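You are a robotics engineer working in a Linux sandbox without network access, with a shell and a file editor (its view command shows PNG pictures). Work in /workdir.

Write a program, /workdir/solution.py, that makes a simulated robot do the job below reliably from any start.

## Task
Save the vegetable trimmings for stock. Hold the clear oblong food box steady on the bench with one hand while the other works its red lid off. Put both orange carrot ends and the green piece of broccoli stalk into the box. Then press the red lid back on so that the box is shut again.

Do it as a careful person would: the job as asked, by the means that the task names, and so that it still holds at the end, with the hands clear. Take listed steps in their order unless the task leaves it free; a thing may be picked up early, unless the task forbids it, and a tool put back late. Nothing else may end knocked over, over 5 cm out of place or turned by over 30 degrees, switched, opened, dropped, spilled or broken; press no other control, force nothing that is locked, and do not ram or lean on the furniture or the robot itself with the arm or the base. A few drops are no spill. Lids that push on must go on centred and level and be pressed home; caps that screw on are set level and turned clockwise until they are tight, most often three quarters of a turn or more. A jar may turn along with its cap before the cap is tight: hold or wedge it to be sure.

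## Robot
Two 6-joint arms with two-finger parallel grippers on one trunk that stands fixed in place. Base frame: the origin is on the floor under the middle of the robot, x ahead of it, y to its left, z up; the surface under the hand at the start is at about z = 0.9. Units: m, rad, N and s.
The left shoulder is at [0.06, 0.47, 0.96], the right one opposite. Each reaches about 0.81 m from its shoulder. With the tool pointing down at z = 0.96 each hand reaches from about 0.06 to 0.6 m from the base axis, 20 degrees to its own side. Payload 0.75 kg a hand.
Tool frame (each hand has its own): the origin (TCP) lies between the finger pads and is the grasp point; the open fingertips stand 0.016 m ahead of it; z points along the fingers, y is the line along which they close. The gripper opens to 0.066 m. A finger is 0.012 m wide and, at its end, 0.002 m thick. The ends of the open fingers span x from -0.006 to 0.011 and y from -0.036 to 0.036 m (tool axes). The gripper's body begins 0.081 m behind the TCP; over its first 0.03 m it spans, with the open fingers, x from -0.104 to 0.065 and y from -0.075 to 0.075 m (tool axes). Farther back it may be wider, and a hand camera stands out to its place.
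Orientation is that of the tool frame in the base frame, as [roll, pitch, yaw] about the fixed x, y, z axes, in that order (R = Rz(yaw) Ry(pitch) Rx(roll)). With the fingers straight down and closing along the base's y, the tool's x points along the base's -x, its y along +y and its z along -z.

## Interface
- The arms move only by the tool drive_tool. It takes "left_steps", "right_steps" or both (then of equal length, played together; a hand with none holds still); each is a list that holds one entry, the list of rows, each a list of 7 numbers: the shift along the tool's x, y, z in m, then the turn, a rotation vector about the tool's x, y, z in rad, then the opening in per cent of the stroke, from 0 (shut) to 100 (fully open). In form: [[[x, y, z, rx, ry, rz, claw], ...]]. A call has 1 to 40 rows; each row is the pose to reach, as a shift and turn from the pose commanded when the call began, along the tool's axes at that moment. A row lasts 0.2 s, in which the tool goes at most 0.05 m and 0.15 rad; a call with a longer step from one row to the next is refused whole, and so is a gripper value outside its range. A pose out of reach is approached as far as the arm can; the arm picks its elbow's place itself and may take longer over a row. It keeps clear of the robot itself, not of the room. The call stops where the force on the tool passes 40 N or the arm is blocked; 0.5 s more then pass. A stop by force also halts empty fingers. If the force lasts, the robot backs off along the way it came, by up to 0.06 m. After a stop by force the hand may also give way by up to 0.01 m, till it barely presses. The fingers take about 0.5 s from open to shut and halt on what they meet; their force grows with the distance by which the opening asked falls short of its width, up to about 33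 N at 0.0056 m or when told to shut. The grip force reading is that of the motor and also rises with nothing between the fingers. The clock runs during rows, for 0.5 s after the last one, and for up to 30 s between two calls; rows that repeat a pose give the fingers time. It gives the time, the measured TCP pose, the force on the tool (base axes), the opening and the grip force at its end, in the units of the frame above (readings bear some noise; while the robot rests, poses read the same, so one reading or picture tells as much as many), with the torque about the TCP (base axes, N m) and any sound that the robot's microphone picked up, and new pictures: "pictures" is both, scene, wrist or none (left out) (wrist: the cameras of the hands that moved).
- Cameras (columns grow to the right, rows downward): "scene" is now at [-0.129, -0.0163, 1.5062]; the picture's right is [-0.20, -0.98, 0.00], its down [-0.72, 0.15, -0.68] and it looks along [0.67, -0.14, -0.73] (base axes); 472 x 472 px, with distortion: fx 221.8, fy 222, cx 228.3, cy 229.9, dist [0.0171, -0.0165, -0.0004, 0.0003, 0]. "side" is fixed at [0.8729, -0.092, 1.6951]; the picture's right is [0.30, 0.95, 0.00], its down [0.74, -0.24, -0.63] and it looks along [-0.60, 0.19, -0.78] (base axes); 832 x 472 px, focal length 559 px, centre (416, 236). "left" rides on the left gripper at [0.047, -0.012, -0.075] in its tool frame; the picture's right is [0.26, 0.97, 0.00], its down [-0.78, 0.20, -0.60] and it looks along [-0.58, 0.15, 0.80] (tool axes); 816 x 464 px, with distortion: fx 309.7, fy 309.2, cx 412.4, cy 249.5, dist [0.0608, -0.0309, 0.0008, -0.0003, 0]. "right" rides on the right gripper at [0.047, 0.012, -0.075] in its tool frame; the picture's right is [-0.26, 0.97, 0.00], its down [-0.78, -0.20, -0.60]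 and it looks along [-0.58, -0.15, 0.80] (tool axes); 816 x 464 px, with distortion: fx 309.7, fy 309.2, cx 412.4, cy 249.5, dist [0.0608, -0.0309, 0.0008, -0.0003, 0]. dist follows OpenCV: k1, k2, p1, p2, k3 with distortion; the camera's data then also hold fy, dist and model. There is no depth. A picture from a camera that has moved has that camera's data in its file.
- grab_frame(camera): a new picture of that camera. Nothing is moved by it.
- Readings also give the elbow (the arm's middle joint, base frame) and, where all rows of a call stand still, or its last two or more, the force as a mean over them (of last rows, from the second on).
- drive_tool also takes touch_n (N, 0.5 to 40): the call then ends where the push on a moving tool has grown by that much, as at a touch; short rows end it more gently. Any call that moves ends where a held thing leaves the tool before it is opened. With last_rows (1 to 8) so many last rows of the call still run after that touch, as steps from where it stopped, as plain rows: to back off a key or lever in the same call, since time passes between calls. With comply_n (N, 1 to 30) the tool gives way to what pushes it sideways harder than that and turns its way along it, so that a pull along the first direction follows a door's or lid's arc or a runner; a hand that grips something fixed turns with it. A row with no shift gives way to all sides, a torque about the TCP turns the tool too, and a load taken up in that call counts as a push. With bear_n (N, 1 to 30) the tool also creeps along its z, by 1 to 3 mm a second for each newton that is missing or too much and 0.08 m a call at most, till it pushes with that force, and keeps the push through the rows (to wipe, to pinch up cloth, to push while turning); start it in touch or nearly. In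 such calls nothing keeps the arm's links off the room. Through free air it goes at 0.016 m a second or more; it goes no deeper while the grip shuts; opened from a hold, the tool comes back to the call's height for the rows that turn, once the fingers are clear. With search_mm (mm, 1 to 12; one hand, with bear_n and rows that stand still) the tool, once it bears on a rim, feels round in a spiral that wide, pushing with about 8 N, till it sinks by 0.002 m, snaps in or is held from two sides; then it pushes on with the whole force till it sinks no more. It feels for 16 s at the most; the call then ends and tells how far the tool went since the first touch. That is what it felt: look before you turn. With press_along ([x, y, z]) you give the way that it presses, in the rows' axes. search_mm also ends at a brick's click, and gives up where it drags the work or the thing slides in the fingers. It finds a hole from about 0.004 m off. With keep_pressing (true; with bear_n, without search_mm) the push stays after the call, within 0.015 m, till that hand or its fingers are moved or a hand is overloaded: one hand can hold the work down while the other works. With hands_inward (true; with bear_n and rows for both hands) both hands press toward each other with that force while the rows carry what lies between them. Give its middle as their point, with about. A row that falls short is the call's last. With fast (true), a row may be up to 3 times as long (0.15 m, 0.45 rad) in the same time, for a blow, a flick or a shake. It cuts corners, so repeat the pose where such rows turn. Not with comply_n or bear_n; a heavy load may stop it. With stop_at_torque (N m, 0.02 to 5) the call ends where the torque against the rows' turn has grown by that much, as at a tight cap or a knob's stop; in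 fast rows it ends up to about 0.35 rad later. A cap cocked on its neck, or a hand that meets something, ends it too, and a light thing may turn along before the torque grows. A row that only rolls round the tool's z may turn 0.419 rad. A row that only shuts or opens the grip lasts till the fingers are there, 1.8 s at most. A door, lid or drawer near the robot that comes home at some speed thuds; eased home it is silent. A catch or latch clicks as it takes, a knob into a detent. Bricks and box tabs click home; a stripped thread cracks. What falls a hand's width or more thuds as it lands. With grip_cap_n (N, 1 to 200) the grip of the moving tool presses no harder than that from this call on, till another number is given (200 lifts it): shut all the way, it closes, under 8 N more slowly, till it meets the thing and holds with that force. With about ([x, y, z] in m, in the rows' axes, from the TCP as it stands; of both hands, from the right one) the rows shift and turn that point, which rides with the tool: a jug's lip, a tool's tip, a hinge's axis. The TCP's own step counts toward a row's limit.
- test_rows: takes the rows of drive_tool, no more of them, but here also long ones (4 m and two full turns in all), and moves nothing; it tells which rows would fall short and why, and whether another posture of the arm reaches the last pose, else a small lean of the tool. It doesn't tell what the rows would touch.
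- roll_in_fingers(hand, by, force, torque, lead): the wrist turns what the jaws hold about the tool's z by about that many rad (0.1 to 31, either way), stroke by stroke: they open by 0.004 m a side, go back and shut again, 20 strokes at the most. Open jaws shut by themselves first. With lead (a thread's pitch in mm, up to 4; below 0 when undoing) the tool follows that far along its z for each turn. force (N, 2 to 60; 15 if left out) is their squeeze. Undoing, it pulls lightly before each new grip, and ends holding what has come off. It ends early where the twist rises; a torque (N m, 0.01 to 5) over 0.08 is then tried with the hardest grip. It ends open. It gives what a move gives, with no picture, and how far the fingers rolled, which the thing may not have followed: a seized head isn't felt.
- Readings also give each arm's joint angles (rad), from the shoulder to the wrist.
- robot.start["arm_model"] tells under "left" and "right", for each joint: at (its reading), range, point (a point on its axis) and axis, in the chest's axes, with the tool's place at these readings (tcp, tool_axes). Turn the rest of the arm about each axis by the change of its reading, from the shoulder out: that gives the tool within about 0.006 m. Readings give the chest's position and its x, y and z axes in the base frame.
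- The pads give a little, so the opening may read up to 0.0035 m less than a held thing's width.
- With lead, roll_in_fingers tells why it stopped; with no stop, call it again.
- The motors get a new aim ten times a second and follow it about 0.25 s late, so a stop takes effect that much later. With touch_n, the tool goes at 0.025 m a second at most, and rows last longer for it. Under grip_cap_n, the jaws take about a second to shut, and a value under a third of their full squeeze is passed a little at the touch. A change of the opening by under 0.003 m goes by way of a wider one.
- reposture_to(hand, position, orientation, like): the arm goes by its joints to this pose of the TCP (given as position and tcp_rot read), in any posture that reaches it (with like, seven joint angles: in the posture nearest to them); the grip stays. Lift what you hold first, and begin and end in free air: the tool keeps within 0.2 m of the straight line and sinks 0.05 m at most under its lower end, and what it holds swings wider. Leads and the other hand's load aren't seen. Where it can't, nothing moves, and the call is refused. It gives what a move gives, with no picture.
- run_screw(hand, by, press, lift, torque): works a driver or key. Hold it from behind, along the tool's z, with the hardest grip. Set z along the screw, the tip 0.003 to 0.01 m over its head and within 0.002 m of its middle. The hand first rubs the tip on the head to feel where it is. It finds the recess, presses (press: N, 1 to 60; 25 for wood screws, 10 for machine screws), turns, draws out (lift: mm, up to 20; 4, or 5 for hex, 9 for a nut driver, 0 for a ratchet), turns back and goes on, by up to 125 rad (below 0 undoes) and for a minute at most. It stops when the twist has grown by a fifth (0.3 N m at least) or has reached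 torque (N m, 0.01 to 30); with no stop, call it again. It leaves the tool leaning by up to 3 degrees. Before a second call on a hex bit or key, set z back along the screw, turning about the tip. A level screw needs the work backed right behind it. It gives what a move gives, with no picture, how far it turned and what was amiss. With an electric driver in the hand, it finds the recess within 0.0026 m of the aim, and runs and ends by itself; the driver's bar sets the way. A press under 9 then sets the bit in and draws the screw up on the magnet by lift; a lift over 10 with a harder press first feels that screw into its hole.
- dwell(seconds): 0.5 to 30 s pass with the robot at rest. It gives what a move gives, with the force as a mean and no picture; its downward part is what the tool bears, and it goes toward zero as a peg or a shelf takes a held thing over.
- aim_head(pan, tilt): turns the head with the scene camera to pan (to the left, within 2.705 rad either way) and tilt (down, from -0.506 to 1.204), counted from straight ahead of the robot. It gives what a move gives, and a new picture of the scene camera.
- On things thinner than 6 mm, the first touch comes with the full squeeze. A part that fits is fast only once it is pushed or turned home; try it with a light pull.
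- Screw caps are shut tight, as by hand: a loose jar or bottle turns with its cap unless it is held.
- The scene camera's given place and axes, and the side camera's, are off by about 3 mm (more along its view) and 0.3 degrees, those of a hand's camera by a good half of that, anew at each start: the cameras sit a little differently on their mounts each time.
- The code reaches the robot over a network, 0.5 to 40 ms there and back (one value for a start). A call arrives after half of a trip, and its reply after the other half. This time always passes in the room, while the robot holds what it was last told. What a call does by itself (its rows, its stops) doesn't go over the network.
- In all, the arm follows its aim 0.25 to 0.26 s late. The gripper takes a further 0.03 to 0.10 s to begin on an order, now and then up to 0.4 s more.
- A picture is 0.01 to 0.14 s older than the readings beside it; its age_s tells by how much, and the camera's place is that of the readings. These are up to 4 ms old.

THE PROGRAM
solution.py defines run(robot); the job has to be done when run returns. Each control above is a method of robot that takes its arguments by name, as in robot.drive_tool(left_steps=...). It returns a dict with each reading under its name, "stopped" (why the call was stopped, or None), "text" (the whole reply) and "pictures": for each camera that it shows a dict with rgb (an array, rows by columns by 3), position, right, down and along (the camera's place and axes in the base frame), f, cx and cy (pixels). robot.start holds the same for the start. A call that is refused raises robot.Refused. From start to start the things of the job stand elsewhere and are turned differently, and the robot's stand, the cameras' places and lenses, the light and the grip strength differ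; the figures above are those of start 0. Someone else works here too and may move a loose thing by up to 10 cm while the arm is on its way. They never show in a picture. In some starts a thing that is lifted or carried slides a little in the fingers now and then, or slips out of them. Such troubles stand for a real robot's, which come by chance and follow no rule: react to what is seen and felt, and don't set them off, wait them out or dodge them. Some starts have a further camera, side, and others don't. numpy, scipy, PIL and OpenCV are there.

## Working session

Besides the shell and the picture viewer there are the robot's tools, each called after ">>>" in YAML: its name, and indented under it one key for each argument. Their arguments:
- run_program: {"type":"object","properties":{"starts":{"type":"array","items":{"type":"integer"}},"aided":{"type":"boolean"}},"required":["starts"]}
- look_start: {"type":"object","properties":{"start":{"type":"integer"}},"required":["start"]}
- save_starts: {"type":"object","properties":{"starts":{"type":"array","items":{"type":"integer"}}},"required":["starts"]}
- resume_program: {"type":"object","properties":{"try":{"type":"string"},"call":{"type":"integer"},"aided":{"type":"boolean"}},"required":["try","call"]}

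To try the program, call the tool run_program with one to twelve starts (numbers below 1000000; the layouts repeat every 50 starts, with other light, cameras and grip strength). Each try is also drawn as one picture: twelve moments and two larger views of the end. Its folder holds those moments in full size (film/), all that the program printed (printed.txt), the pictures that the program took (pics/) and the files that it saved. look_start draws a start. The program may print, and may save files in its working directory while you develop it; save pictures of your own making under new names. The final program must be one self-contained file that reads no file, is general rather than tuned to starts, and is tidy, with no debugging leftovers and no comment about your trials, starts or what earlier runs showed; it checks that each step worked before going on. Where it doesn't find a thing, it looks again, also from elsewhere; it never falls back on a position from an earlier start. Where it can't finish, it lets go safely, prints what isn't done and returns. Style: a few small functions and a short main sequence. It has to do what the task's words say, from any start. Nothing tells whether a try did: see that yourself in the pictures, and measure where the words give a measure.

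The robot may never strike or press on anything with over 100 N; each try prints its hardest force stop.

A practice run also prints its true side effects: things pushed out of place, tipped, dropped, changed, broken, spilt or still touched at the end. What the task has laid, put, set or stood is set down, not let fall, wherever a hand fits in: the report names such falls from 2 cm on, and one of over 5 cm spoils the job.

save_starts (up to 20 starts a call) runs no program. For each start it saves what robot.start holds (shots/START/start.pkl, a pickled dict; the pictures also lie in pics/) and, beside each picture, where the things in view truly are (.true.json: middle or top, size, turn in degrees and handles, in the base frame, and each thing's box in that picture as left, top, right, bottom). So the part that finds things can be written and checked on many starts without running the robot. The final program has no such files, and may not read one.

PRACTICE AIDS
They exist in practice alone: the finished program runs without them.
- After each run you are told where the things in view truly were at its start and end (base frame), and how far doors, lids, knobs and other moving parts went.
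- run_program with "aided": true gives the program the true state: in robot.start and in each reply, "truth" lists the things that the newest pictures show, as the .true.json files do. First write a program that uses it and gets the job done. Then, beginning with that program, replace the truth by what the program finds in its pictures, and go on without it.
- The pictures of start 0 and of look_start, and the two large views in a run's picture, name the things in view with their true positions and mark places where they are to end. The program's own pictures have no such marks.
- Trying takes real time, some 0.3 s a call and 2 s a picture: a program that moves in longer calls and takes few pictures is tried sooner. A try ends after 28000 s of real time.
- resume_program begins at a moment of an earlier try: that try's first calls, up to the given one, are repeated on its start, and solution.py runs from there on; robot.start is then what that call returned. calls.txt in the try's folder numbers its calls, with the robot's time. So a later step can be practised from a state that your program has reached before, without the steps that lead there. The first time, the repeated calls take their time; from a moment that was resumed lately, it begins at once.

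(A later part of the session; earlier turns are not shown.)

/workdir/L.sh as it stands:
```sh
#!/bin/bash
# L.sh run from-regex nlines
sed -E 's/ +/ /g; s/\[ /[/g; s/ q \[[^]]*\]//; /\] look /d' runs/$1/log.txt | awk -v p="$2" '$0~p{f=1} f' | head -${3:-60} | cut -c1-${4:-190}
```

```bash
cd /workdir; ./L.sh 022_start2 "find_box" 36; echo ......; ./L.sh 022_start3 "clear_the_way" 28; echo .....; grep -B22 "not gone over" runs/022_start2/log.txt | sed -E 's/ +/ /g; s/\[ /[/g; s/ q \[[^]]*\]//; /\] look /d' | cut -c1-190
```

```text
> find_box 
 [1] TRUE foo [310 -251 930] y-90 t0 | car [444 -256 908] y0 t0 | bro [266 -58 909] y-110 t0 | car [507 -222 908] y-153 t0 | lid [310 -251 959] y-90 t0
 = spot_lid [305.5 -244.4 968. ] y-90.5 t0.0 
 = fit_lid [317.8 -243. 968.5] y-89.3 t1.7 
 errors right [-0.1 -0.3 0.1 1.5 1.1 1.1] [-2. -0.9 0.2] miss 0.1 mount 1.00
 = fit_lid [303.3 -242.7 969.6] y-89.8 t0.9 
 errors right [-0.5 -0.5 0.2 1.9 1.8 0.8] [1.5 2.2 -0.4] miss 0.6 mount 1.00
 = fit_lid [305. -244.9 966.3] y-90.1 t0.1 
 errors right [-0.6 -0.4 0.1 2.1 1.9 0.7] [1.8 2.3 -0. ] miss 0.8 mount 1.00
 = fit_lid [304.3 -245.2 967.2] y-90.3 t0.4 
 errors right [-0.8 -0.5 0.2 2.1 1.8 0.6] [1.6 3.3 0.3] miss 0.8 mount 1.00
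 = fit_lid [304.7 -244.8 968.3] y-90.4 t1.0 
 errors right [-0.9 -0.4 0. 2.1 2. 0.5] [1.3 3.6 -0.2] miss 0.8 mount 1.00
 [13] go left [307. -84. 1058.] off [0.2 1.4 -13.1] [1.9 0.3 0.1] w 0.0659
 = fit_lid [310. -265.1 990.4] y-86.2 t6.2 
 errors left [0.4 -0.1 0.3 -3.7 3. -3.8] [0.3 1.9 0.4] miss 0.4 mount 0.63
 [15] go left [267. -104. 1038.] off [0.6 -2.5 -8. ] [0.3 0. -0.5] w 0.0659
 = fit_lid [308.6 -243.7 967.7] y-89.7 t0.1 
 errors left [0.7 0.1 0.5 -3.9 2.2 -3.6] [0.8 5.1 1.5] miss 0.5 mount 0.99
 = fit_lid [305.7 -247.2 978.6] y-90.2 t1.4 
 errors left [1.4 1. -0.8 -5.2 2.5 -2.6] [1.4 10. 1.1] miss 3.6 mount 0.99
 !! TROUBLE the views of the lid do not agree
> let_go 
 [19] jaws right 0.0749 {} -> 0.0659 0.0
 [20] jaws left 0.0749 {} -> 0.0659 0.0
> find_box 
 = spot_lid [305.6 -244. 968.1] y-90.7 t0.0 
 = fit_lid [306.4 -244.3 968.3] y-90.4 t1.3 
 errors right [0. -0.3 0.1 1.2 1. 1.5] [-3.1 -0.2 0. ] miss 0.2 mount 1.00
 = fit_lid [302.8 -241.9 970.2] y-89.9 t1.3 
 errors right [-0.5 -0.6 0.2 1.8 1.9 1.1] [1.7 3.6 -0.6] miss 1.0 mount 1.00
 = fit_lid [304.9 -243.6 965.7] y-90.4 t0.4 
 errors right [-0.8 -0.3 -0. 2.1 2. 0.8] [0.9 3.5 -0.1] miss 1.2 mount 1.00
 = fit_lid [304.1 -244.8 966.9] y-90.5 t0.5 
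 errors right [-1.1 -0.5 0.1 2.1 1.9 0.5] [0.4 4.8 0.2] miss 1.2 mount 1.00
 = fit_lid [304.7 -244.6 968.5] y-90.6 t1.0 
......
 > clear_the_way 
 > take_stock 
 = fit_lid [311.3 -129.4 968.9] y-89.6 t0.5 
 = take_stock in[] out[car [349.2 41.9 900. ] y-104.0 t0.0, bro [371.7 127.8 899.9] y-36.8 t0.0, car [457.8 109. 900. ] y-61.9 t0.0] 
 > move_aside , in[] out[car [349.2 41.9 900. ] y-104.0 t0.0, bro [371.7 127.8 899.9] y-36.8 t0.0, car [457.8 109. 900. ] y-61.9 t0.0], car [349.2 41.9 900. ] y-104.0 t0.0, 
 = free_spot [469.2 -48.1 900. ] y-104.0 t0.0 
 > pick right, car [349.2 41.9 900. ] y-104.0 t0.0, [-0.6 0. 4. ] y-180.0 t6.0
 = see_trimming car [347.8 39.3 899.7] y-104.0 t0.0 
 [29] go right [347. 37. 934.] off [-0.1 1.5 -1. ] [-0.5 -0. 0.3] w 0.05
 [30] TRUE foo [310 -129 930] y-90 t0 | car [397 71 908] y-105 t0 | bro [371 127 909] y137 t0 | car [456 108 908] y74 t0 | lid [310 -129 959] y-90 t0
 !! TROUBLE the carrot end is not where it was
> let_go 
 [31] jaws right 0.059 {} -> 0.059 0.0
 [32] go right [345. 34. 980.] off [1.5 -0.2 -7.6] [-0.6 0.1 -0.1] w 0.059
 [34] go right [280. -470. 1140.] off [-8.8 -1.8 -1.8] [0.9 -1.5 -0. ] w 0.0661
 [35] jaws left 0.0751 {} -> 0.0661 0.0
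> open_box 
 > clear_the_way 
 > take_stock 
 = fit_lid [311.5 -129.7 968.7] y-89.6 t0.4 
 = take_stock in[] out[car [398.2 72.3 900. ] y-132.6 t0.0, bro [371.6 127.8 899.9] y-36.7 t0.0, car [187.1 119.6 899.9] y-87.0 t0.0] 
 = clear_the_way in[] out[car [398.2 72.3 900. ] y-132.6 t0.0, bro [371.6 127.8 899.9] y-36.7 t0.0, car [187.1 119.6 899.9] y-87.0 t0.0], -1 
 = free_spot [328. -354.7 927. ] y-89.6 t0.0 
 > hold_box left, -1
 = fit_lid [311.4 -129.4 968.7] y-89.7 t0.4 
 [43] go left [333. -35. 937.] off [-1. -0.4 -1.6] [-0.1 0.1 0. ] w 0.0661
 = fit_lid [311.4 -128.8 969.2] y-89.7 t0.5 
 [45] go left [326. -49. 926.] off [-0.9 1.1 -1.1] [-0. -0.2 0. ] w 0.0661
.....
 [281] go right [267. -443. 924.] off [1.6 -2.1 2.5] [0.1 -0.4 -0. ] w 0.0287
 [282] jaws right 0 {'force': 5, 'rows': 8} -> 0.0203 3.8
 [283] jaws right 0 {} -> 0.0108 33.0
 [285] TRUE foo [312 -256 930] y-90 t0 | car [310 -231 912] y-20 t0 | bro [308 -266 913] y-180 t0 | car [310 -296 912] y177 t0 | lid [321 -481 998] y-84 t2
 = fit_lid [314.7 -474.9 1008.6] y-84.7 t1.2 
 = grip_on_lid [-37.6 -43.5 -2.1] y-179.7 t25.1 
 [288] TRUE foo [312 -256 930] y-90 t0 | car [310 -231 912] y-20 t0 | bro [308 -266 913] y-180 t0 | car [310 -296 912] y177 t0 | lid [303 -244 1007] y-91 t11
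 = fit_lid [297.1 -236.4 1017. ] y-91.3 t10.2 
 = grip_on_lid [-37.4 -43.4 -1.6] y-179.8 t25.3 
 [290] go right [255. -201. 977.] off [-0.1 0.3 -0.1] [-0.2 0.2 -0.2] w 0.0108
 [291] go right [254. -214. 977.] off [-0.6 -0.1 1.9] [0.2 -0.2 -0.4] w 0.0108
 [292] go right [254. -218. 972.] off [-0.1 -0.5 2.6] [0.2 -0.2 -0.3] w 0.0108
 [293] go right [269. -218. 972.] off [-0.6 0.7 0.7] [0.3 0.2 -0.4] w 0.0108
 [294] go right [273. -219. 969.] off [0.3 1.9 3.7] [0.8 -0.4 0.2] w 0.0108
 [295] go right [273. -219. 966.] off [0.8 2.4 5.8] [1. -0.4 0.1] w 0.0108
 [296] TRUE foo [323 -260 930] y-94 t0 | car [323 -236 912] y-24 t0 | bro [319 -270 913] y177 t0 | car [319 -301 912] y174 t0 | lid [321 -261 966] y-91 t7
 = fit_lid [317. -255.7 977.4] y-91.6 t4.2 
 = is_home 
 [297] go right [268. -215. 978.] off [-0.1 -0.9 -0.5] [0.2 0.1 -0.2] w 0.0106
 !! TROUBLE the lid has not gone over the rim
```

```bash
cd /workdir && ls && wc -l src/*.py && cat build.sh
```

```text
L.sh
build.sh
dev
lg.sh
lg2.sh
mk.sh
mont.py
pics
runs
shots
show.py
solution.py
src
start0
t1.py
t10.py
t11.py
t12.py
t13.py
t14.py
t15.py
t16.py
t17.py
t18.py
t19.py
t2.py
t20.py
t21.py
t22.py
t3.py
t4.py
t5.py
t6.py
t7.py
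t8.py
t9.py
tab.py
v
  105 src/a_geometry.py
  106 src/b_shapes.py
  231 src/c_pictures.py
  241 src/d_arms.py
  107 src/e_looking.py
  133 src/f_trimmings.py
  166 src/g_lid.py
   41 src/h_main.py
 1130 total
#!/bin/bash
cd /workdir; cat src/*.py "$@" > solution.py; python3 -m pyflakes solution.py 2>/dev/null | head; python3 -c "import ast;ast.parse(open('solution.py').read())"
```

```bash
cd /workdir && cat src/a_geometry.py src/b_shapes.py
```

```text
"""Opens the food box, puts the vegetable trimmings in and presses the lid back on.

Units are m, rad and N, or degrees where a name says so. A hand's pose is that of the point
between its fingertips. The box's frame has its origin on the bench under its middle, the lid's
in the middle of its top; x runs along them to the robot's right, y away from the robot.
"""
import re
from collections import namedtuple
from copy import copy
from itertools import product

import cv2
import numpy as np
from scipy.optimize import least_squares
from scipy.spatial.transform import Rotation

UP = np.array([0.0, 0.0, 1.0])
BENCH = 0.9
RIM = 0.061                  # heights over the bench: the open box's rim,
LID_SHUT = 0.068             # the lid's top on the box,
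LID_LYING = 0.027            # and the lid's top on the bench
CARRY = BENCH + 0.105        # fingertips this high take a load over the box
STROKE = 0.066
TIP = np.array([0.0032, 0.0, 0.0166])    # the fingertips, seen from the TCP


class Trouble(Exception):
    """A step has not worked; it can be begun again."""


def check(condition, trouble):
    if not condition:
        raise Trouble(trouble)


# ---------------------------------------------------------------------------------- geometry

def turn(vector):
    return cv2.Rodrigues(np.asarray(vector, float))[0]


def turn_deg(x=0, y=0, z=0):
    return Rotation.from_euler("xyz", [x, y, z], degrees=True).as_matrix()


def aim(heading_deg, slope_deg, roll_deg=0):
    """Orientation of fingers that point along a heading and down; unrolled, the camera is below."""
    return turn_deg(y=90 + slope_deg, z=heading_deg) @ turn_deg(z=roll_deg)


class Pose:
    """A position p and an orientation R; @ applies it to another pose or to points."""

    def __init__(self, p=(0, 0, 0), R=np.eye(3)):
        self.p, self.R = np.array(p, float), R

    def __matmul__(self, other):
        if isinstance(other, Pose):
            return Pose(self @ other.p, self.R @ other.R)
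        return np.asarray(other, float) @ self.R.T + self.p

    def inverse(self):
        return Pose(-self.p @ self.R, self.R.T)

    def moved(self, shift=(0, 0, 0), by=(0, 0, 0), about=None):
        """Shifted, and turned by a rotation vector about a point, in the base's axes."""
        about, R = self.p if about is None else about, turn(by)
        return Pose(about + shift + R @ (self.p - about), R @ self.R)

    def backed(self, distance):
        return self @ Pose(-distance * UP)

    def at_height(self, z):
        return Pose([*self.p[:2], z], self.R)

    def way_to(self, other):
        return np.r_[other.p - self.p, Rotation.from_matrix(other.R @ self.R.T).as_rotvec()]

    def distance(self, other):
        """Measured along the bench."""
        return np.linalg.norm(other.p[:2] - self.p[:2])

    @property
    def yaw_deg(self):
        return np.degrees(np.arctan2(self.R[1, 0], self.R[0, 0]))


def on_bench(x, y, yaw_deg=0):
    return Pose([x, y, BENCH], turn_deg(z=yaw_deg))


def oblong(a, b, radius, z=0.0, count=120):
    """Evenly spaced points round a rounded rectangle of half sides a and b, and their normals."""
    angle = np.radians(np.r_[np.add.outer([0, 90, 180, 270], np.linspace(0, 90, 31)).ravel(), 360])
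    sx, sy = np.repeat([(1, 1), (-1, 1), (-1, -1), (1, -1), (1, 1)], [31, 31, 31, 31, 1], axis=0).T
    x, y = sx * (a - radius) + radius * np.cos(angle), sy * (b - radius) + radius * np.sin(angle)
    run = np.r_[0, np.cumsum(np.hypot(np.diff(x), np.diff(y)))]
    x, y, angle = (np.interp((np.arange(count) + 0.5) / count * run[-1], run, v) for v in (x, y, angle))
    return np.column_stack([x, y, 0 * x + z]), np.column_stack([np.cos(angle), np.sin(angle), 0 * x])


def solid(*rings):
    return np.vstack([oblong(*ring, count=36)[0] for ring in rings])


# ------------------------------------------------------------------------------------ shapes

Kind = namedtuple("Kind", "name hues_deg saturation points half_sides radius")
Thing = namedtuple("Thing", "kind pose")

CARROT = Kind("carrot end", (12, 42), 0.25, solid((.016, .016, .016, 0), (.015, .015, .015, .0115),
                                            (.006, .006, .006, .017)), (.016, .016), .016)
STALK = Kind("broccoli stalk", (58, 110), 0.2, solid((.0197, .0082, .002, 0), (.0225, .011, .004, .003),
                                                     (.0225, .011, .004, .015), (.0197, .0082, .002, .018)),
             (.0225, .011), .003)
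LID = Kind("lid", (-25, 11), 0.33, solid((.083, .047, .029, 0), (.085, .0493, .031, -.002),
                                   (.085, .0493, .031, -.017), (.085, .025, .001, -.027)),
           (.085, .0493), .031)
BOX = Kind("box", None, None, solid((.071, .036, .018, 0), (.085, .0493, .031, LID_SHUT)), (.085, .0493), .02)
TRIMMINGS = {CARROT.name: 2, STALK.name: 1}
BOX_RINGS = (.081, .045, .027, RIM), (.0755, .0395, .0215, RIM), (.069, .033, .017, .002)


def outside_by(local, half_sides, radius):
    """How far points lie outside a rounded rectangle, seen from above; below zero inside it."""
    over = np.abs(local[..., :2]) - half_sides + radius
    return np.linalg.norm(np.maximum(over, 0), axis=-1) + np.minimum(over.max(-1), 0) - radius


def gap(things, points):
    """The least distance of the points from the upright prisms round the things."""
    gaps = [1.0]
    for kind, pose in things:
        local = pose.inverse() @ points
        over = local[..., 2] - kind.points[:, 2].max()
        gaps.append(np.maximum(outside_by(local, kind.half_sides, kind.radius), over).min())
    return min(gaps)


def wall_room(box, points):
    """How far the points that are lower than the box's rim stay from its sloping walls."""
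    local = box.inverse() @ points
    local = local[local[:, 2] < RIM + 0.004]
    return (0.1 * local[:, 2] - outside_by(local, BOX_RINGS[2][:2], BOX_RINGS[2][2])).min()


def finger_corners(side, opening, depths):
    """A finger's four long edges at these depths behind its tip, in the hand's frame."""
    d = np.asarray(depths)[:, None]
    y = side * (opening / 2 + 0.0002)
    return [[x, y + side * out, 0] + d * [flare, side * spread, -1]
            for (x, flare), (out, spread) in product(((.0049, .205), (-.0048, -.361)), ((.003, .415), (0, .099)))]


def hand_points(opening):
    """Points on the fingers, on the front of the gripper's body and on its cameras."""
    depths = np.linspace(0, 0.08, 17)
    fingers = [edge for side in (1, -1) for edge in finger_corners(side, opening, depths)]
    rail = list(product((-.035, .03), np.linspace(-.075, .075, 9), [-.097]))
    cameras = list(product(np.linspace(-.107, .062, 10), (-.03, -.01, .01, .03), (-.097, -.12)))
    return np.vstack(fingers + [rail, cameras])


def edge_arrays(edges):
    return np.array(edges, float).transpose(1, 0, 2)


def finger_edges(eye):
    """Like every edge model: points, tangents and outward ways of the outline seen from eye."""
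    edges = []
    for side in (1, -1):
        near, _, _, far = finger_corners(side, STROKE, np.linspace(0.002, 0.03, 15))
        edges += [(p, near[1] - near[0], [1, 0, 0]) for p in near]
        edges += [(p, far[1] - far[0], [0, -side, 0]) for p in far]
        edges += [([x, side * 0.0332, 0], [1, 0, 0], [0, -side, 0]) for x in np.linspace(-.0032, .0033, 8)]
    return edge_arrays(edges)


def box_edges(eye):
    rings = [oblong(*ring, count=70) for ring in BOX_RINGS]
    return edge_arrays([(p, np.cross(UP, n), n) for points, normals in rings for p, n in zip(points, normals)])


def tab_edges(eye, end):
    outer, inner, half = end * 0.0847, end * 0.0835, 0.0252
    x = outer if eye[2] > -0.026 else inner
    edges = [([x, y, -LID_LYING], [0, 1, 0], -UP) for y in np.linspace(-0.9, 0.9, 14) * half]
    return edges + [([inner if y * eye[1] > half else outer, y * half, z - LID_LYING], UP, [0, y, 0])
                    for y in (1, -1) for z in (.0015, .003, .0045, .006)]


def lid_edges(eye):
    skirt, bevel_down, bevel_in = 0.017, 0.0018, 0.0024
    ring, normals = oblong(*LID.half_sides, LID.radius)
    tangents, facing = np.cross(UP, normals), ((eye - ring) * normals).sum(1)
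    side_seen, top_seen = facing > 0, eye[2] > 0
    bevel_seen = facing * bevel_down + (eye[2] + bevel_down) * bevel_in > 0
    hem, edges = side_seen & (eye[2] > -skirt), []
    if abs(eye[0]) > 0.088:
        end = np.sign(eye[0])
        hem &= (end * ring[:, 0] < 0.07) | (np.abs(ring[:, 1]) > 0.029)
        edges += tab_edges(eye, end)
    for i in np.flatnonzero(side_seen != np.roll(side_seen, 1)):
        p = ring[i] + (ring[i - 1] - ring[i]) * facing[i] / (facing[i] - facing[i - 1])
        edges += [(p - UP * share * skirt, UP, normals[i]) for share in (.25, .45, .65, .85)]
    for points, seen in ((ring - UP * bevel_down, side_seen != bevel_seen),
                         (ring - normals * bevel_in, bevel_seen != top_seen)):
        edges += zip(points[seen], tangents[seen], normals[seen] + UP)
    return edge_arrays(edges + [(p - UP * skirt, t, -UP) for p, t in zip(ring[hem], tangents[hem])])
```

```bash
cd /workdir && cat src/c_pictures.py
```

```text
# ---------------------------------------------------------------------------------- pictures

class View:
    """A picture, with its colour cast taken out, and the camera that took it."""

    def __init__(self, picture):
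        rgb = picture["rgb"].astype(np.float32)
        low, high = rgb.min(-1), rgb.max(-1)
        grey = np.median(rgb[(low > 0.7 * high) & (low > 40) & (high < 235)], axis=0)
        self.rgb = rgb * (grey.mean() / grey).astype(np.float32)
        axes = np.column_stack([picture["right"], picture["down"], picture["along"]])
        self.pose = Pose(picture["position"], Rotation.from_matrix(axes).as_matrix())
        self.focal = np.array([picture["f"], picture.get("fy", picture["f"])])
        self.centre = np.array([picture["cx"], picture["cy"]])
        self.distortion = np.array(picture.get("dist", np.zeros(5)), float)
        self.hidden = np.zeros(rgb.shape[:2], np.uint8)
        hue, self.saturation, self.value = cv2.split(cv2.cvtColor(self.rgb, cv2.COLOR_RGB2HSV))
        self.hue = (hue + 60) % 360 - 60

    def project(self, points):
        local = self.pose.inverse() @ points
        x, y = np.moveaxis(local[..., :2] / np.maximum(local[..., 2:], 1e-3), -1, 0)
        k1, k2, p1, p2, k3 = self.distortion
        r2 = np.minimum(x * x + y * y, 3.0)
        k = 1 + r2 * (k1 + r2 * (k2 + r2 * k3))
        bent = [x * k + 2 * p1 * x * y + p2 * (r2 + 2 * x * x), y * k + 2 * p2 * x * y + p1 * (r2 + 2 * y * y)]
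        return np.stack(bent, -1) * self.focal + self.centre

    def on_plane(self, pixel, z):
        """The point at height z that a pixel shows; None if it looks too flat for that."""
        lens = np.vstack([np.column_stack([np.diag(self.focal), self.centre]), UP])
        ray = self.pose.R @ [*cv2.undistortPoints(np.array([[pixel]], float), lens, self.distortion).ravel(), 1]
        return self.pose.p + ray * (z - self.pose.p[2]) / ray[2] if ray[2] < -0.2 else None

    def hide(self, points):
        hull = cv2.convexHull(np.clip(self.project(points), -9999, 9999).round().astype(np.int32))
        cv2.fillConvexPoly(self.hidden, hull, 1)
        cv2.polylines(self.hidden, [hull], True, 1, 9)

    def shows(self, pixels, unless=None):
        blocked = self.hidden if unless is None else self.hidden | unless
        u, v = np.moveaxis(np.clip(np.round(pixels), -1, 9999).astype(int), -1, 0)
        height, width = blocked.shape
        return (u > 3) & (u < width - 4) & (v > 3) & (v < height - 4) & (blocked[v % height, u % width] == 0)

    def sample(self, pixels):
        return cv2.remap(self.rgb, pixels.astype(np.float32), None, cv2.INTER_LINEAR, borderMode=cv2.BORDER_REPLICATE)

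    def coloured(self, kind):
        low, high = kind.hues_deg
        return (self.hue > low) & (self.hue < high) & (self.saturation > kind.saturation) & (self.value > 25)


def plan_grid(middle, span, cell):
    """Points of a level square about middle; columns run along the base's x, rows along its y."""
    x, y = np.meshgrid(*[np.arange(-span, span + cell / 2, cell)] * 2)
    return middle + np.stack([x, y, 0 * x], -1)


def redness(rgb):
    return (rgb[..., 0] - rgb[..., 1:].mean(-1)) / (rgb.sum(-1) + 25)


def leaves_red(inner, outer):
    a, b = redness(inner), redness(outer)
    return (a - b) * (a > 0.1) * (b < 0.6 * a) / 0.06


def leaves_dark(inner, outer):
    a, b = np.sqrt(inner.max(-1)), np.sqrt(outer.max(-1))
    return (b - a) * (a < 9.5) / 1.5


def changes_shade(inner, outer):
    return np.minimum(np.abs((inner - outer).mean(-1)) / 3, 6)


def find_steps(view, pixels, normals, reach, contrast):
    """How far along each normal the clearest step in colour lies, and whether there is one."""
    along, half = np.arange(-reach - 3, reach + 3.01, 0.5), 5
    middles, rows = along[half:-half], np.arange(len(pixels))
    lines = view.sample(pixels[:, None] + normals[:, None] * along[:, None])
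    steps = contrast(lines[:, :-2 * half], lines[:, 2 * half:])
    best = np.argmax(steps * np.exp(-0.3 * (middles / reach) ** 2), axis=1)
    window = lines[rows[:, None], best[:, None] + np.arange(2 * half + 1)]
    window = window - window[:, -2:].mean(1, keepdims=True)
    inner = window[:, :2].mean(1, keepdims=True)
    share = np.clip((window * inner).sum(-1) / ((inner ** 2).sum(-1) + 1e-6), 0, 1)
    return middles[best] + (share.sum(1) - half - 0.5) / 2, steps[rows, best] > 1


Fit = namedtuple("Fit", "hits share pose")


def fit_edges(view, model, contrast, guess, spread, reaches, about=None, nudge=(0, 0, 0)):
    """Moves guess, which may be off by spread (m, rad), till the model's edges lie on the picture's."""
    x, prior = np.r_[nudge, 0, 0, 0.0], np.array(spread) ** -2.0

    def placed(x):
        return guess.moved(x[:3], x[3:], about)

    for reach in reaches:
        pose = placed(x)
        points, tangents, outward = model(pose.inverse() @ view.pose.p)
        pixels = view.project(pose @ points)
        along, out = (view.project(pose @ (points + 1e-4 * way)) - pixels for way in (tangents, outward))
        normals = along[:, ::-1] * [1, -1] / (np.linalg.norm(along, axis=1, keepdims=True) + 1e-12)
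        normals *= np.sign((normals * out).sum(1, keepdims=True))
        offsets, found = find_steps(view, pixels, normals, reach, contrast)
        targets = pixels + normals * offsets[:, None]
        found &= view.shows(targets)
        if found.sum() < 10:
            return Fit(0, 0, guess)

        def misses(x):
            return ((view.project(placed(x) @ points) - targets) * normals).sum(1)[found]

        for scale in np.maximum(reach / np.array([4, 6, 8, 10]), 0.6):
            miss = misses(x)
            slopes = np.column_stack([(misses(x + step) - miss) / 1e-5 for step in np.eye(6) * 1e-5])
            weighted = slopes.T * 0.25 / (1 + (miss / scale) ** 2)
            x = x - np.linalg.solve(weighted @ slopes + np.diag(prior), weighted @ miss + prior * x)
    hits = (np.abs(miss) < 1.2).sum()
    return Fit(hits, hits / max(view.shows(pixels).sum(), hits, 1), placed(x))


def fit_outline(view, kind, outline, guess, spread, slack):
    """Fits a shape to the free sides of a patch of colour; None unless they match."""
    ways = oblong(1, 1, 1, count=24)[1][:, :2]
    extent = outline @ ways.T
    covers = (view.value < 55) | (view.saturation > 0.4)
    free = view.shows(outline[extent.argmax(0)] + 3 * ways, unless=covers)
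    if free.sum() < 10:
        return None

    def misses(x):
        pixels = view.project(guess.moved(x[:3] * spread[:3], x[3:] * spread[3:]) @ kind.points)
        return np.r_[((pixels @ ways.T).max(0) - extent.max(0) - 0.4)[free], x]

    result = least_squares(misses, np.zeros(6), loss="soft_l1", max_nfev=30)
    miss, size = np.sqrt(np.mean(result.fun[:-6] ** 2)), np.ptp(extent, axis=0).mean()
    pose = guess.moved(result.x[:3] * spread[:3], result.x[3:] * spread[3:])
    return Fit(-result.cost, free.mean(), pose) if miss < 0.6 + slack * size else None


def find_things(view, kind, z, height_spread=0.001, tilt_spread=0.001, slack=0.035):
    """All things of a kind in a picture; z is the height at which their frames are expected."""
    spread = np.array([0.2, 0.2, height_spread, tilt_spread, tilt_spread, 3])
    patches = cv2.morphologyEx(view.coloured(kind).astype(np.uint8), cv2.MORPH_OPEN, np.ones((2, 2), np.uint8))
    things = []
    for outline in cv2.findContours(patches, cv2.RETR_EXTERNAL, cv2.CHAIN_APPROX_NONE)[0]:
        area, outline = cv2.contourArea(outline), outline[:, 0] - 0.5
        middle = view.on_plane(outline.mean(0), z)
        if middle is None or area < 8:
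            continue
        guesses = [Pose(middle, turn_deg(z=yaw)) for yaw in (-90, -30, -150)[:1 if kind is CARROT else 3]]
        whole = cv2.contourArea(cv2.convexHull(view.project(guesses[0] @ kind.points).astype(np.float32)))
        fits = [fit_outline(view, kind, outline, guess, spread, slack) for guess in guesses if 0.2 < area / whole < 2]
        if any(fits):
            pose = max(filter(None, fits), key=lambda fit: fit.hits).pose
            things.append(Thing(kind, pose @ Pose(R=turn_deg(z=180 * (pose.R[1, 0] > 0)))))
    return things


def nearest(things, pose, within):
    thing = min(things, key=lambda thing: thing.pose.distance(pose), default=None)
    return thing if thing and thing.pose.distance(pose) < within else None


def fit_lid(view, guess, about, tilt_spread):
    """The lid's exact pose, if it is in the picture; about is the point where guess is best."""
    spread, reaches = [0.005] * 3 + [tilt_spread] * 2 + [0.05], (16, 10, 6, 4, 3, 3)
    starts = [(guess, nudge * 0.005) for nudge in np.vstack([np.zeros(3), np.eye(3), -np.eye(3)])]
    starts += [(thing.pose, np.zeros(3)) for thing in find_things(view, LID, guess.p[2], 0.02, tilt_spread)]
    fit = max((fit_edges(view, lid_edges, leaves_red, start, spread, reaches, about, nudge)
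               for start, nudge in starts), key=lambda fit: fit.hits)
    return fit.pose if fit.hits > 30 and fit.share > 0.55 else None


def search_rim(view, near):
    """The place within a hand's length of near where edges run most like the box's rim."""
    cell, grid = 0.0015, plan_grid(near.p + RIM * UP, 0.21, 0.0015)
    pixels = view.project(grid)
    shade = cv2.GaussianBlur(view.sample(pixels).mean(-1), (0, 0), 0.8)
    slope = cv2.Sobel(shade, cv2.CV_32F, 1, 0) + 1j * cv2.Sobel(shade, cv2.CV_32F, 0, 1)
    usable = cv2.erode(view.shows(pixels).astype(np.uint8), np.ones((3, 3), np.uint8))
    grain = usable * slope ** 2 / (np.abs(slope) ** 2 + 15 ** 2)     # an edge's direction, without its sign
    points, normals = (np.vstack(part) for part in zip(*[oblong(*ring) for ring in BOX_RINGS[:2]]))
    best = (-np.inf, near)
    for yaw in range(-180, 0, 3):
        R, stencil = turn_deg(z=yaw), np.zeros((121, 121), complex)
        u, v = (60 + points @ R.T / cell)[:, :2].round().astype(int).T
        stencil[v, u] = (normals @ R.T @ [1, 1j, 0]) ** 2
        score = sum(cv2.filter2D(part(grain).astype(np.float32), -1, part(stencil), borderType=cv2.BORDER_CONSTANT)
                    for part in (np.real, np.imag))
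        _, top, _, (u, v) = cv2.minMaxLoc(cv2.GaussianBlur(score, (0, 0), 0.8))
        if top > best[0]:
            best = top, on_bench(*grid[v, u, :2], yaw)
    return best[1]


def fit_box(view, near):
    """The open box's pose, from the faint edges of its flange and floor; None if they are not seen."""
    view = copy(view)
    view.hidden = view.hidden | cv2.dilate((view.saturation > 0.27).astype(np.uint8), np.ones((7, 7), np.uint8))
    guess = search_rim(view, near)
    sight = (view.pose.p - guess.p) / np.linalg.norm(view.pose.p - guess.p)
    fit = max((fit_edges(view, box_edges, changes_shade, guess, [0.004] * 3 + [0.01, 0.01, 0.03], (4, 3, 2, 2),
                         guess.p + RIM * UP, sight * nudge) for nudge in (0, 0.004, -0.004)), key=lambda fit: fit.hits)
    return fit.pose if fit.hits > 60 and fit.share > 0.45 else None


def bench_room(view, middle):
    """A function that tells how far points stay from anything that is not bare bench."""
    cell, grid = 0.005, plan_grid(on_bench(*middle.p[:2]).p, 0.5, 0.005)
    pixels = view.project(grid)
    plan = cv2.medianBlur(view.sample(pixels), 5)
    rough = cv2.morphologyEx(plan, cv2.MORPH_GRADIENT, np.ones((3, 3))).max(-1)
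    plain = (rough < 0.16 * plan.max(-1)) & view.shows(pixels)
    areas = cv2.connectedComponents(plain.astype(np.uint8), connectivity=4)[1]
    close = plain & (np.linalg.norm(grid - grid[100, 100], axis=-1) < 0.18)
    bare = areas == np.bincount(areas[close]).argmax()
    room = cv2.distanceTransform(bare.astype(np.uint8), cv2.DIST_L2, 5) * cell

    def room_at(points):
        u, v = np.clip(np.round((points - grid[0, 0])[..., :2] / cell), 0, 200).astype(int).T
        return room[v, u].T

    return room_at
```

```bash
cd /workdir && cat src/d_arms.py
```

```text
# -------------------------------------------------------------------------------------- arms

JOINTS = [0, 1, 3, 4, 5, 6]                                      # the readings of the six joints that move
DEAD_BAND = np.array([2.5, 15.5, 5.5, 2.5, 3.0, 2.0]) * 1e-3     # friction stops each joint this far short
ERROR_SPREAD = np.r_[np.radians([1.5, 1.5, 1.5, 4, 3, 3]), 0.008, 0.008, 0.005]     # joints, then shoulder
ELBOW, WRIST = 2, 4


def orientation(axes):
    return Rotation.from_matrix(np.transpose(axes)).as_matrix()


class Chain:
    """An arm's kinematics, from the joints to the fingertips."""

    def __init__(self, start, name):
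        model = {key: np.array(value) for key, value in start["arm_model"][name].items()}
        chest = Pose(start["chest position"], orientation(start["chest axes"]))
        self.zero, self.points = model["at"][JOINTS], chest @ model["point"][JOINTS]
        axes = model["axis"][JOINTS] @ chest.R.T
        self.axes = axes / np.linalg.norm(axes, axis=1, keepdims=True)
        self.tips = chest @ Pose(model["tcp"], orientation(model["tool_axes"])) @ Pose(TIP)
        self.low, self.high = model["range"][JOINTS].T + [[0.08], [-0.08]]
        self.low[[ELBOW, WRIST]] = 0.5, 0.13      # the arm is not stretched, nor its wrist straight

    def forward(self, q):
        link, axes, points = Pose(), [], []
        for axis, point, angle in zip(self.axes, self.points, q - self.zero):
            axes.append(link.R @ axis)
            points.append(link @ point)
            link = link @ Pose().moved(by=axis * angle, about=point)
        tips = link @ self.tips
        return tips, np.vstack([np.cross(axes, tips.p - points).T, np.transpose(axes)])

    def solve(self, pose, q):
        """Joint angles near q that give the pose, or None."""
        for _ in range(40):
            tips, jacobian = self.forward(q)
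            miss = tips.way_to(pose)
            if np.abs(miss).max() < 2e-5:
                return q
            step = np.linalg.solve(jacobian.T @ jacobian + 1e-6 * np.eye(6), jacobian.T @ miss)
            q = q + step * min(1, 0.4 / np.abs(step).max())
        return None

    def posture(self, pose):
        """Joint angles that give the pose with the elbow up and the wrist bent down, or None."""
        shoulder, elbow, wrist = self.points[[1, ELBOW, WRIST]]
        stretch = np.linalg.norm(pose @ (self.tips.inverse() @ wrist) - shoulder)
        if stretch > np.linalg.norm(elbow - shoulder) + np.linalg.norm(wrist - elbow) - 0.002:
            return None
        heading = np.arctan2(*(pose.p - shoulder)[1::-1])
        q = self.solve(pose, np.array([heading, 0, 1.5, 0, 1.2, 0]))
        if q is not None and q[WRIST] < 0:
            q = self.solve(pose, q * [1, 1, 1, 1, -1, 1] + [0, 0, 0, np.pi, 0, np.pi])
        return None if q is None else (q + np.pi) % (2 * np.pi) - np.pi


class Hand:
    """One arm. Its poses are true ones: errors holds what its readings have been found to be off by."""

    def __init__(self, rig, name):
        self.rig, self.name, self.chain = rig, name, Chain(rig.robot.start, name)
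        self.shoulder = Pose(self.chain.points[0])
        self.errors, self.refuge = np.zeros(9), None      # refuge: where its load can be let go
        self.mount, self.mount_share = None, 0
        self.opening, self.sag, self.command = STROKE, np.zeros(6), self.read_pose()
        self.read_joints()

    def reading(self, key):
        return self.rig.reply[f"{self.name}_{key}"]

    def read_pose(self):
        return Pose(self.reading("position"), Rotation.from_euler("xyz", self.reading("tcp_rot")).as_matrix()) @ Pose(TIP)

    def read_joints(self):
        rounded = np.array(self.reading("joint angles"))[JOINTS]
        exact = self.chain.solve(self.read_pose(), rounded)
        self.q = rounded if exact is None else exact

    def pose_at(self, q, errors=None):
        errors = self.errors if errors is None else errors
        return self.chain.forward(q + errors[:6])[0].moved(errors[6:])

    @property
    def pose(self):
        return self.pose_at(self.q)

    @property
    def width(self):
        return self.reading("grip_width")

    def posture(self, pose):
        """The readings of the joints at a pose, or None."""
        q = self.chain.posture(pose.moved(-self.errors[6:]))
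        return None if q is None else q - self.errors[:6]

    def ease(self, *poses):
        """The least room that a joint has left at these poses; below zero if one is out of reach."""
        postures = [self.posture(pose) for pose in poses]
        return min(-1 if q is None else np.minimum(q - self.chain.low, self.chain.high - q).min() for q in postures)

    def leaning(self, pose):
        """The pose with the hand leant toward the shoulder, or away, as far as it takes to reach it."""
        axis = np.cross(pose.p - self.shoulder.p, UP)
        for angle in np.radians(sorted(range(-21, 50, 3), key=abs)):
            leant = pose.moved(by=axis / np.linalg.norm(axis) * angle)
            if self.ease(leant) > 0:
                return leant
        raise Trouble(f"the {self.name} hand cannot reach its place")

    def drive(self, poses, **options):
        """Commands these poses one after the other, in as many rows as they take."""
        steps = []
        for before, after in zip([self.command] + poses, poses):
            way = before.way_to(after)
            count = 1 + int(max(np.linalg.norm(way[:3]) / 0.042, np.linalg.norm(way[3:]) / 0.13))
            steps += [before.moved(*np.split(way * (i + 1) / count, 2)) for i in range(count)]
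        for first in range(0, len(steps), 40):
            part, tcp = steps[first:first + 40], self.command @ Pose(-TIP)
            rows = [[*Pose().way_to(tcp.inverse() @ step @ Pose(-TIP)).tolist(), 100 * self.opening / STROKE] for step in part]
            stopped = self.rig.call("drive_tool", **{f"{self.name}_steps": [rows]}, **options)["stopped"]
            self.command = self.read_pose() if stopped else part[-1]
            self.read_joints()
            check(not stopped, f"the {self.name} hand was stopped: {stopped}")

    def path_to(self, goal, step):
        """Joint angles along the straight line to goal; a wide turn goes the way of the joints."""
        start, end = self.pose, self.posture(goal)
        check(self.ease(goal) > -0.06, f"the {self.name} hand cannot reach its place")
        way, swing = start.way_to(goal), end - self.q
        count = 1 + int(max(np.linalg.norm(way[:3]) / step, np.abs(swing).max() / 0.11))
        path = []
        for share in np.arange(1, count + 1) / count:
            q, pose = self.q + swing * share + self.errors[:6], start.moved(*np.split(way * share, 2))
            if np.abs(swing).max() > 1:
                pose = Pose(pose.p, self.chain.forward(q)[0].R)
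            exact = self.chain.solve(pose.moved(-self.errors[6:]), q)
            path.append((q if exact is None else exact) - self.errors[:6])
        return path

    def go(self, goal, step=0.03, touching=False):
        """Goes to goal, aiming past it by each joint's sag and dead band."""
        start, path = self.q, self.path_to(goal, step)
        aimed, signs, commands = self.chain.solve(self.command, start), np.zeros(6), []
        lead = self.sag if aimed is None else aimed - start
        for before, q in zip([start] + path, path):
            turning = np.abs(q - before) > 0.0015 / len(path)
            signs = np.where(turning, np.sign(q - before), signs)
            lead = np.where(turning, self.sag + signs * DEAD_BAND, lead)
            commands.append(self.chain.forward(q + lead)[0])
        self.drive(commands)
        if not touching:
            lag = path[-1] + lead - self.q
            self.sag = np.where(np.abs(self.q - start) > 0.004, lag - signs * DEAD_BAND,
                                np.clip(self.sag, lag - DEAD_BAND, lag + DEAD_BAND))

    def shove(self, shift):
        """Shifts the command, whatever the hand meets."""
        self.drive([self.command.moved(shift)])

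    def jaws(self, opening, force=200, rows=3):
        self.opening = float(min(opening, STROKE))
        self.drive([self.command] * rows, grip_cap_n=force)

    def look(self):
        """A new view from the hand. The open fingertips in it tell how the camera truly sits."""
        view, pose = self.rig.view(self.name), self.pose
        if self.mount is None:
            self.mount = self.read_pose().inverse() @ view.pose
        view.pose = pose @ self.mount
        if self.mount_share < 0.97 and self.width > STROKE - 0.001:
            fit = fit_edges(view, finger_edges, leaves_dark, pose, [0.002] * 3 + [0.004] * 3, (20, 12, 6, 3), view.pose.p)
            if fit.share > max(self.mount_share, 0.6):
                self.mount, self.mount_share = fit.pose.inverse() @ view.pose, fit.share
                view.pose = pose @ self.mount
        for side in (1, -1):
            view.hide(pose @ np.vstack(finger_corners(side, self.width, (0, 0.03, 0.06))))
        return view

    def learn_errors(self, sightings, lid):
        """Fits the errors to sightings (joint angles, pose from the camera) of the lid; gives the worst miss."""
        def misses(errors):
            ways = [lid.way_to(self.pose_at(q, errors) @ self.mount @ seen) for q, seen in sightings]
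            return np.r_[np.ravel(ways / np.repeat([0.0012, 0.02], 3)), errors / ERROR_SPREAD]

        result = least_squares(misses, self.errors, x_scale=ERROR_SPREAD, loss="soft_l1", f_scale=2)
        self.errors = result.x
        return np.abs(result.fun[:-9]).max()

    def rise(self):
        if self.pose.p[2] < CARRY - 0.005:
            self.go(self.leaning(self.pose.at_height(CARRY)), step=0.015)

    def travel(self, goal):
        """Goes up, across and down, so that the fingers and their load pass over everything."""
        self.rise()
        if goal.p[2] < CARRY:
            self.go(self.leaning(goal.at_height(CARRY)))
        self.go(self.leaning(goal))

    def release(self):
        """Opens a little and draws the fingers back."""
        self.jaws(self.width + 0.009)
        self.refuge = None
        if self.pose.p[2] < CARRY - 0.005:
            self.go(self.leaning(self.pose.backed(0.05)), step=0.008, touching=True)

    def rest(self):
        """Goes where it hides nothing from the head's camera."""
        home = Pose(self.shoulder.p * [0, 1, 0] + [0.28, 0, BENCH + 0.24], aim(0, 90))
        self.rise()
        self.opening = STROKE
        if np.abs(self.pose.way_to(home)).max() > 0.1:
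            self.go(home, step=0.04)


class Rig:
    """The robot, and what is known of the job."""

    def __init__(self, robot):
        self.robot, self.reply = robot, robot.start
        self.left, self.right = Hand(self, "left"), Hand(self, "right")
        self.lid, self.box, self.shut = None, None, True

    def call(self, tool, **arguments):
        reply = getattr(self.robot, tool)(**arguments)
        self.reply = {**self.reply, **reply}
        for sound in re.findall(r"\b(pop|snap)\b", reply["text"]):
            self.shut = sound == "snap"
        return reply

    def view(self, camera):
        return View(self.call("grab_frame", camera=camera)["pictures"][camera])

    def overview(self):
        self.right.rest()
        self.left.rest()
        return self.view("scene")
```

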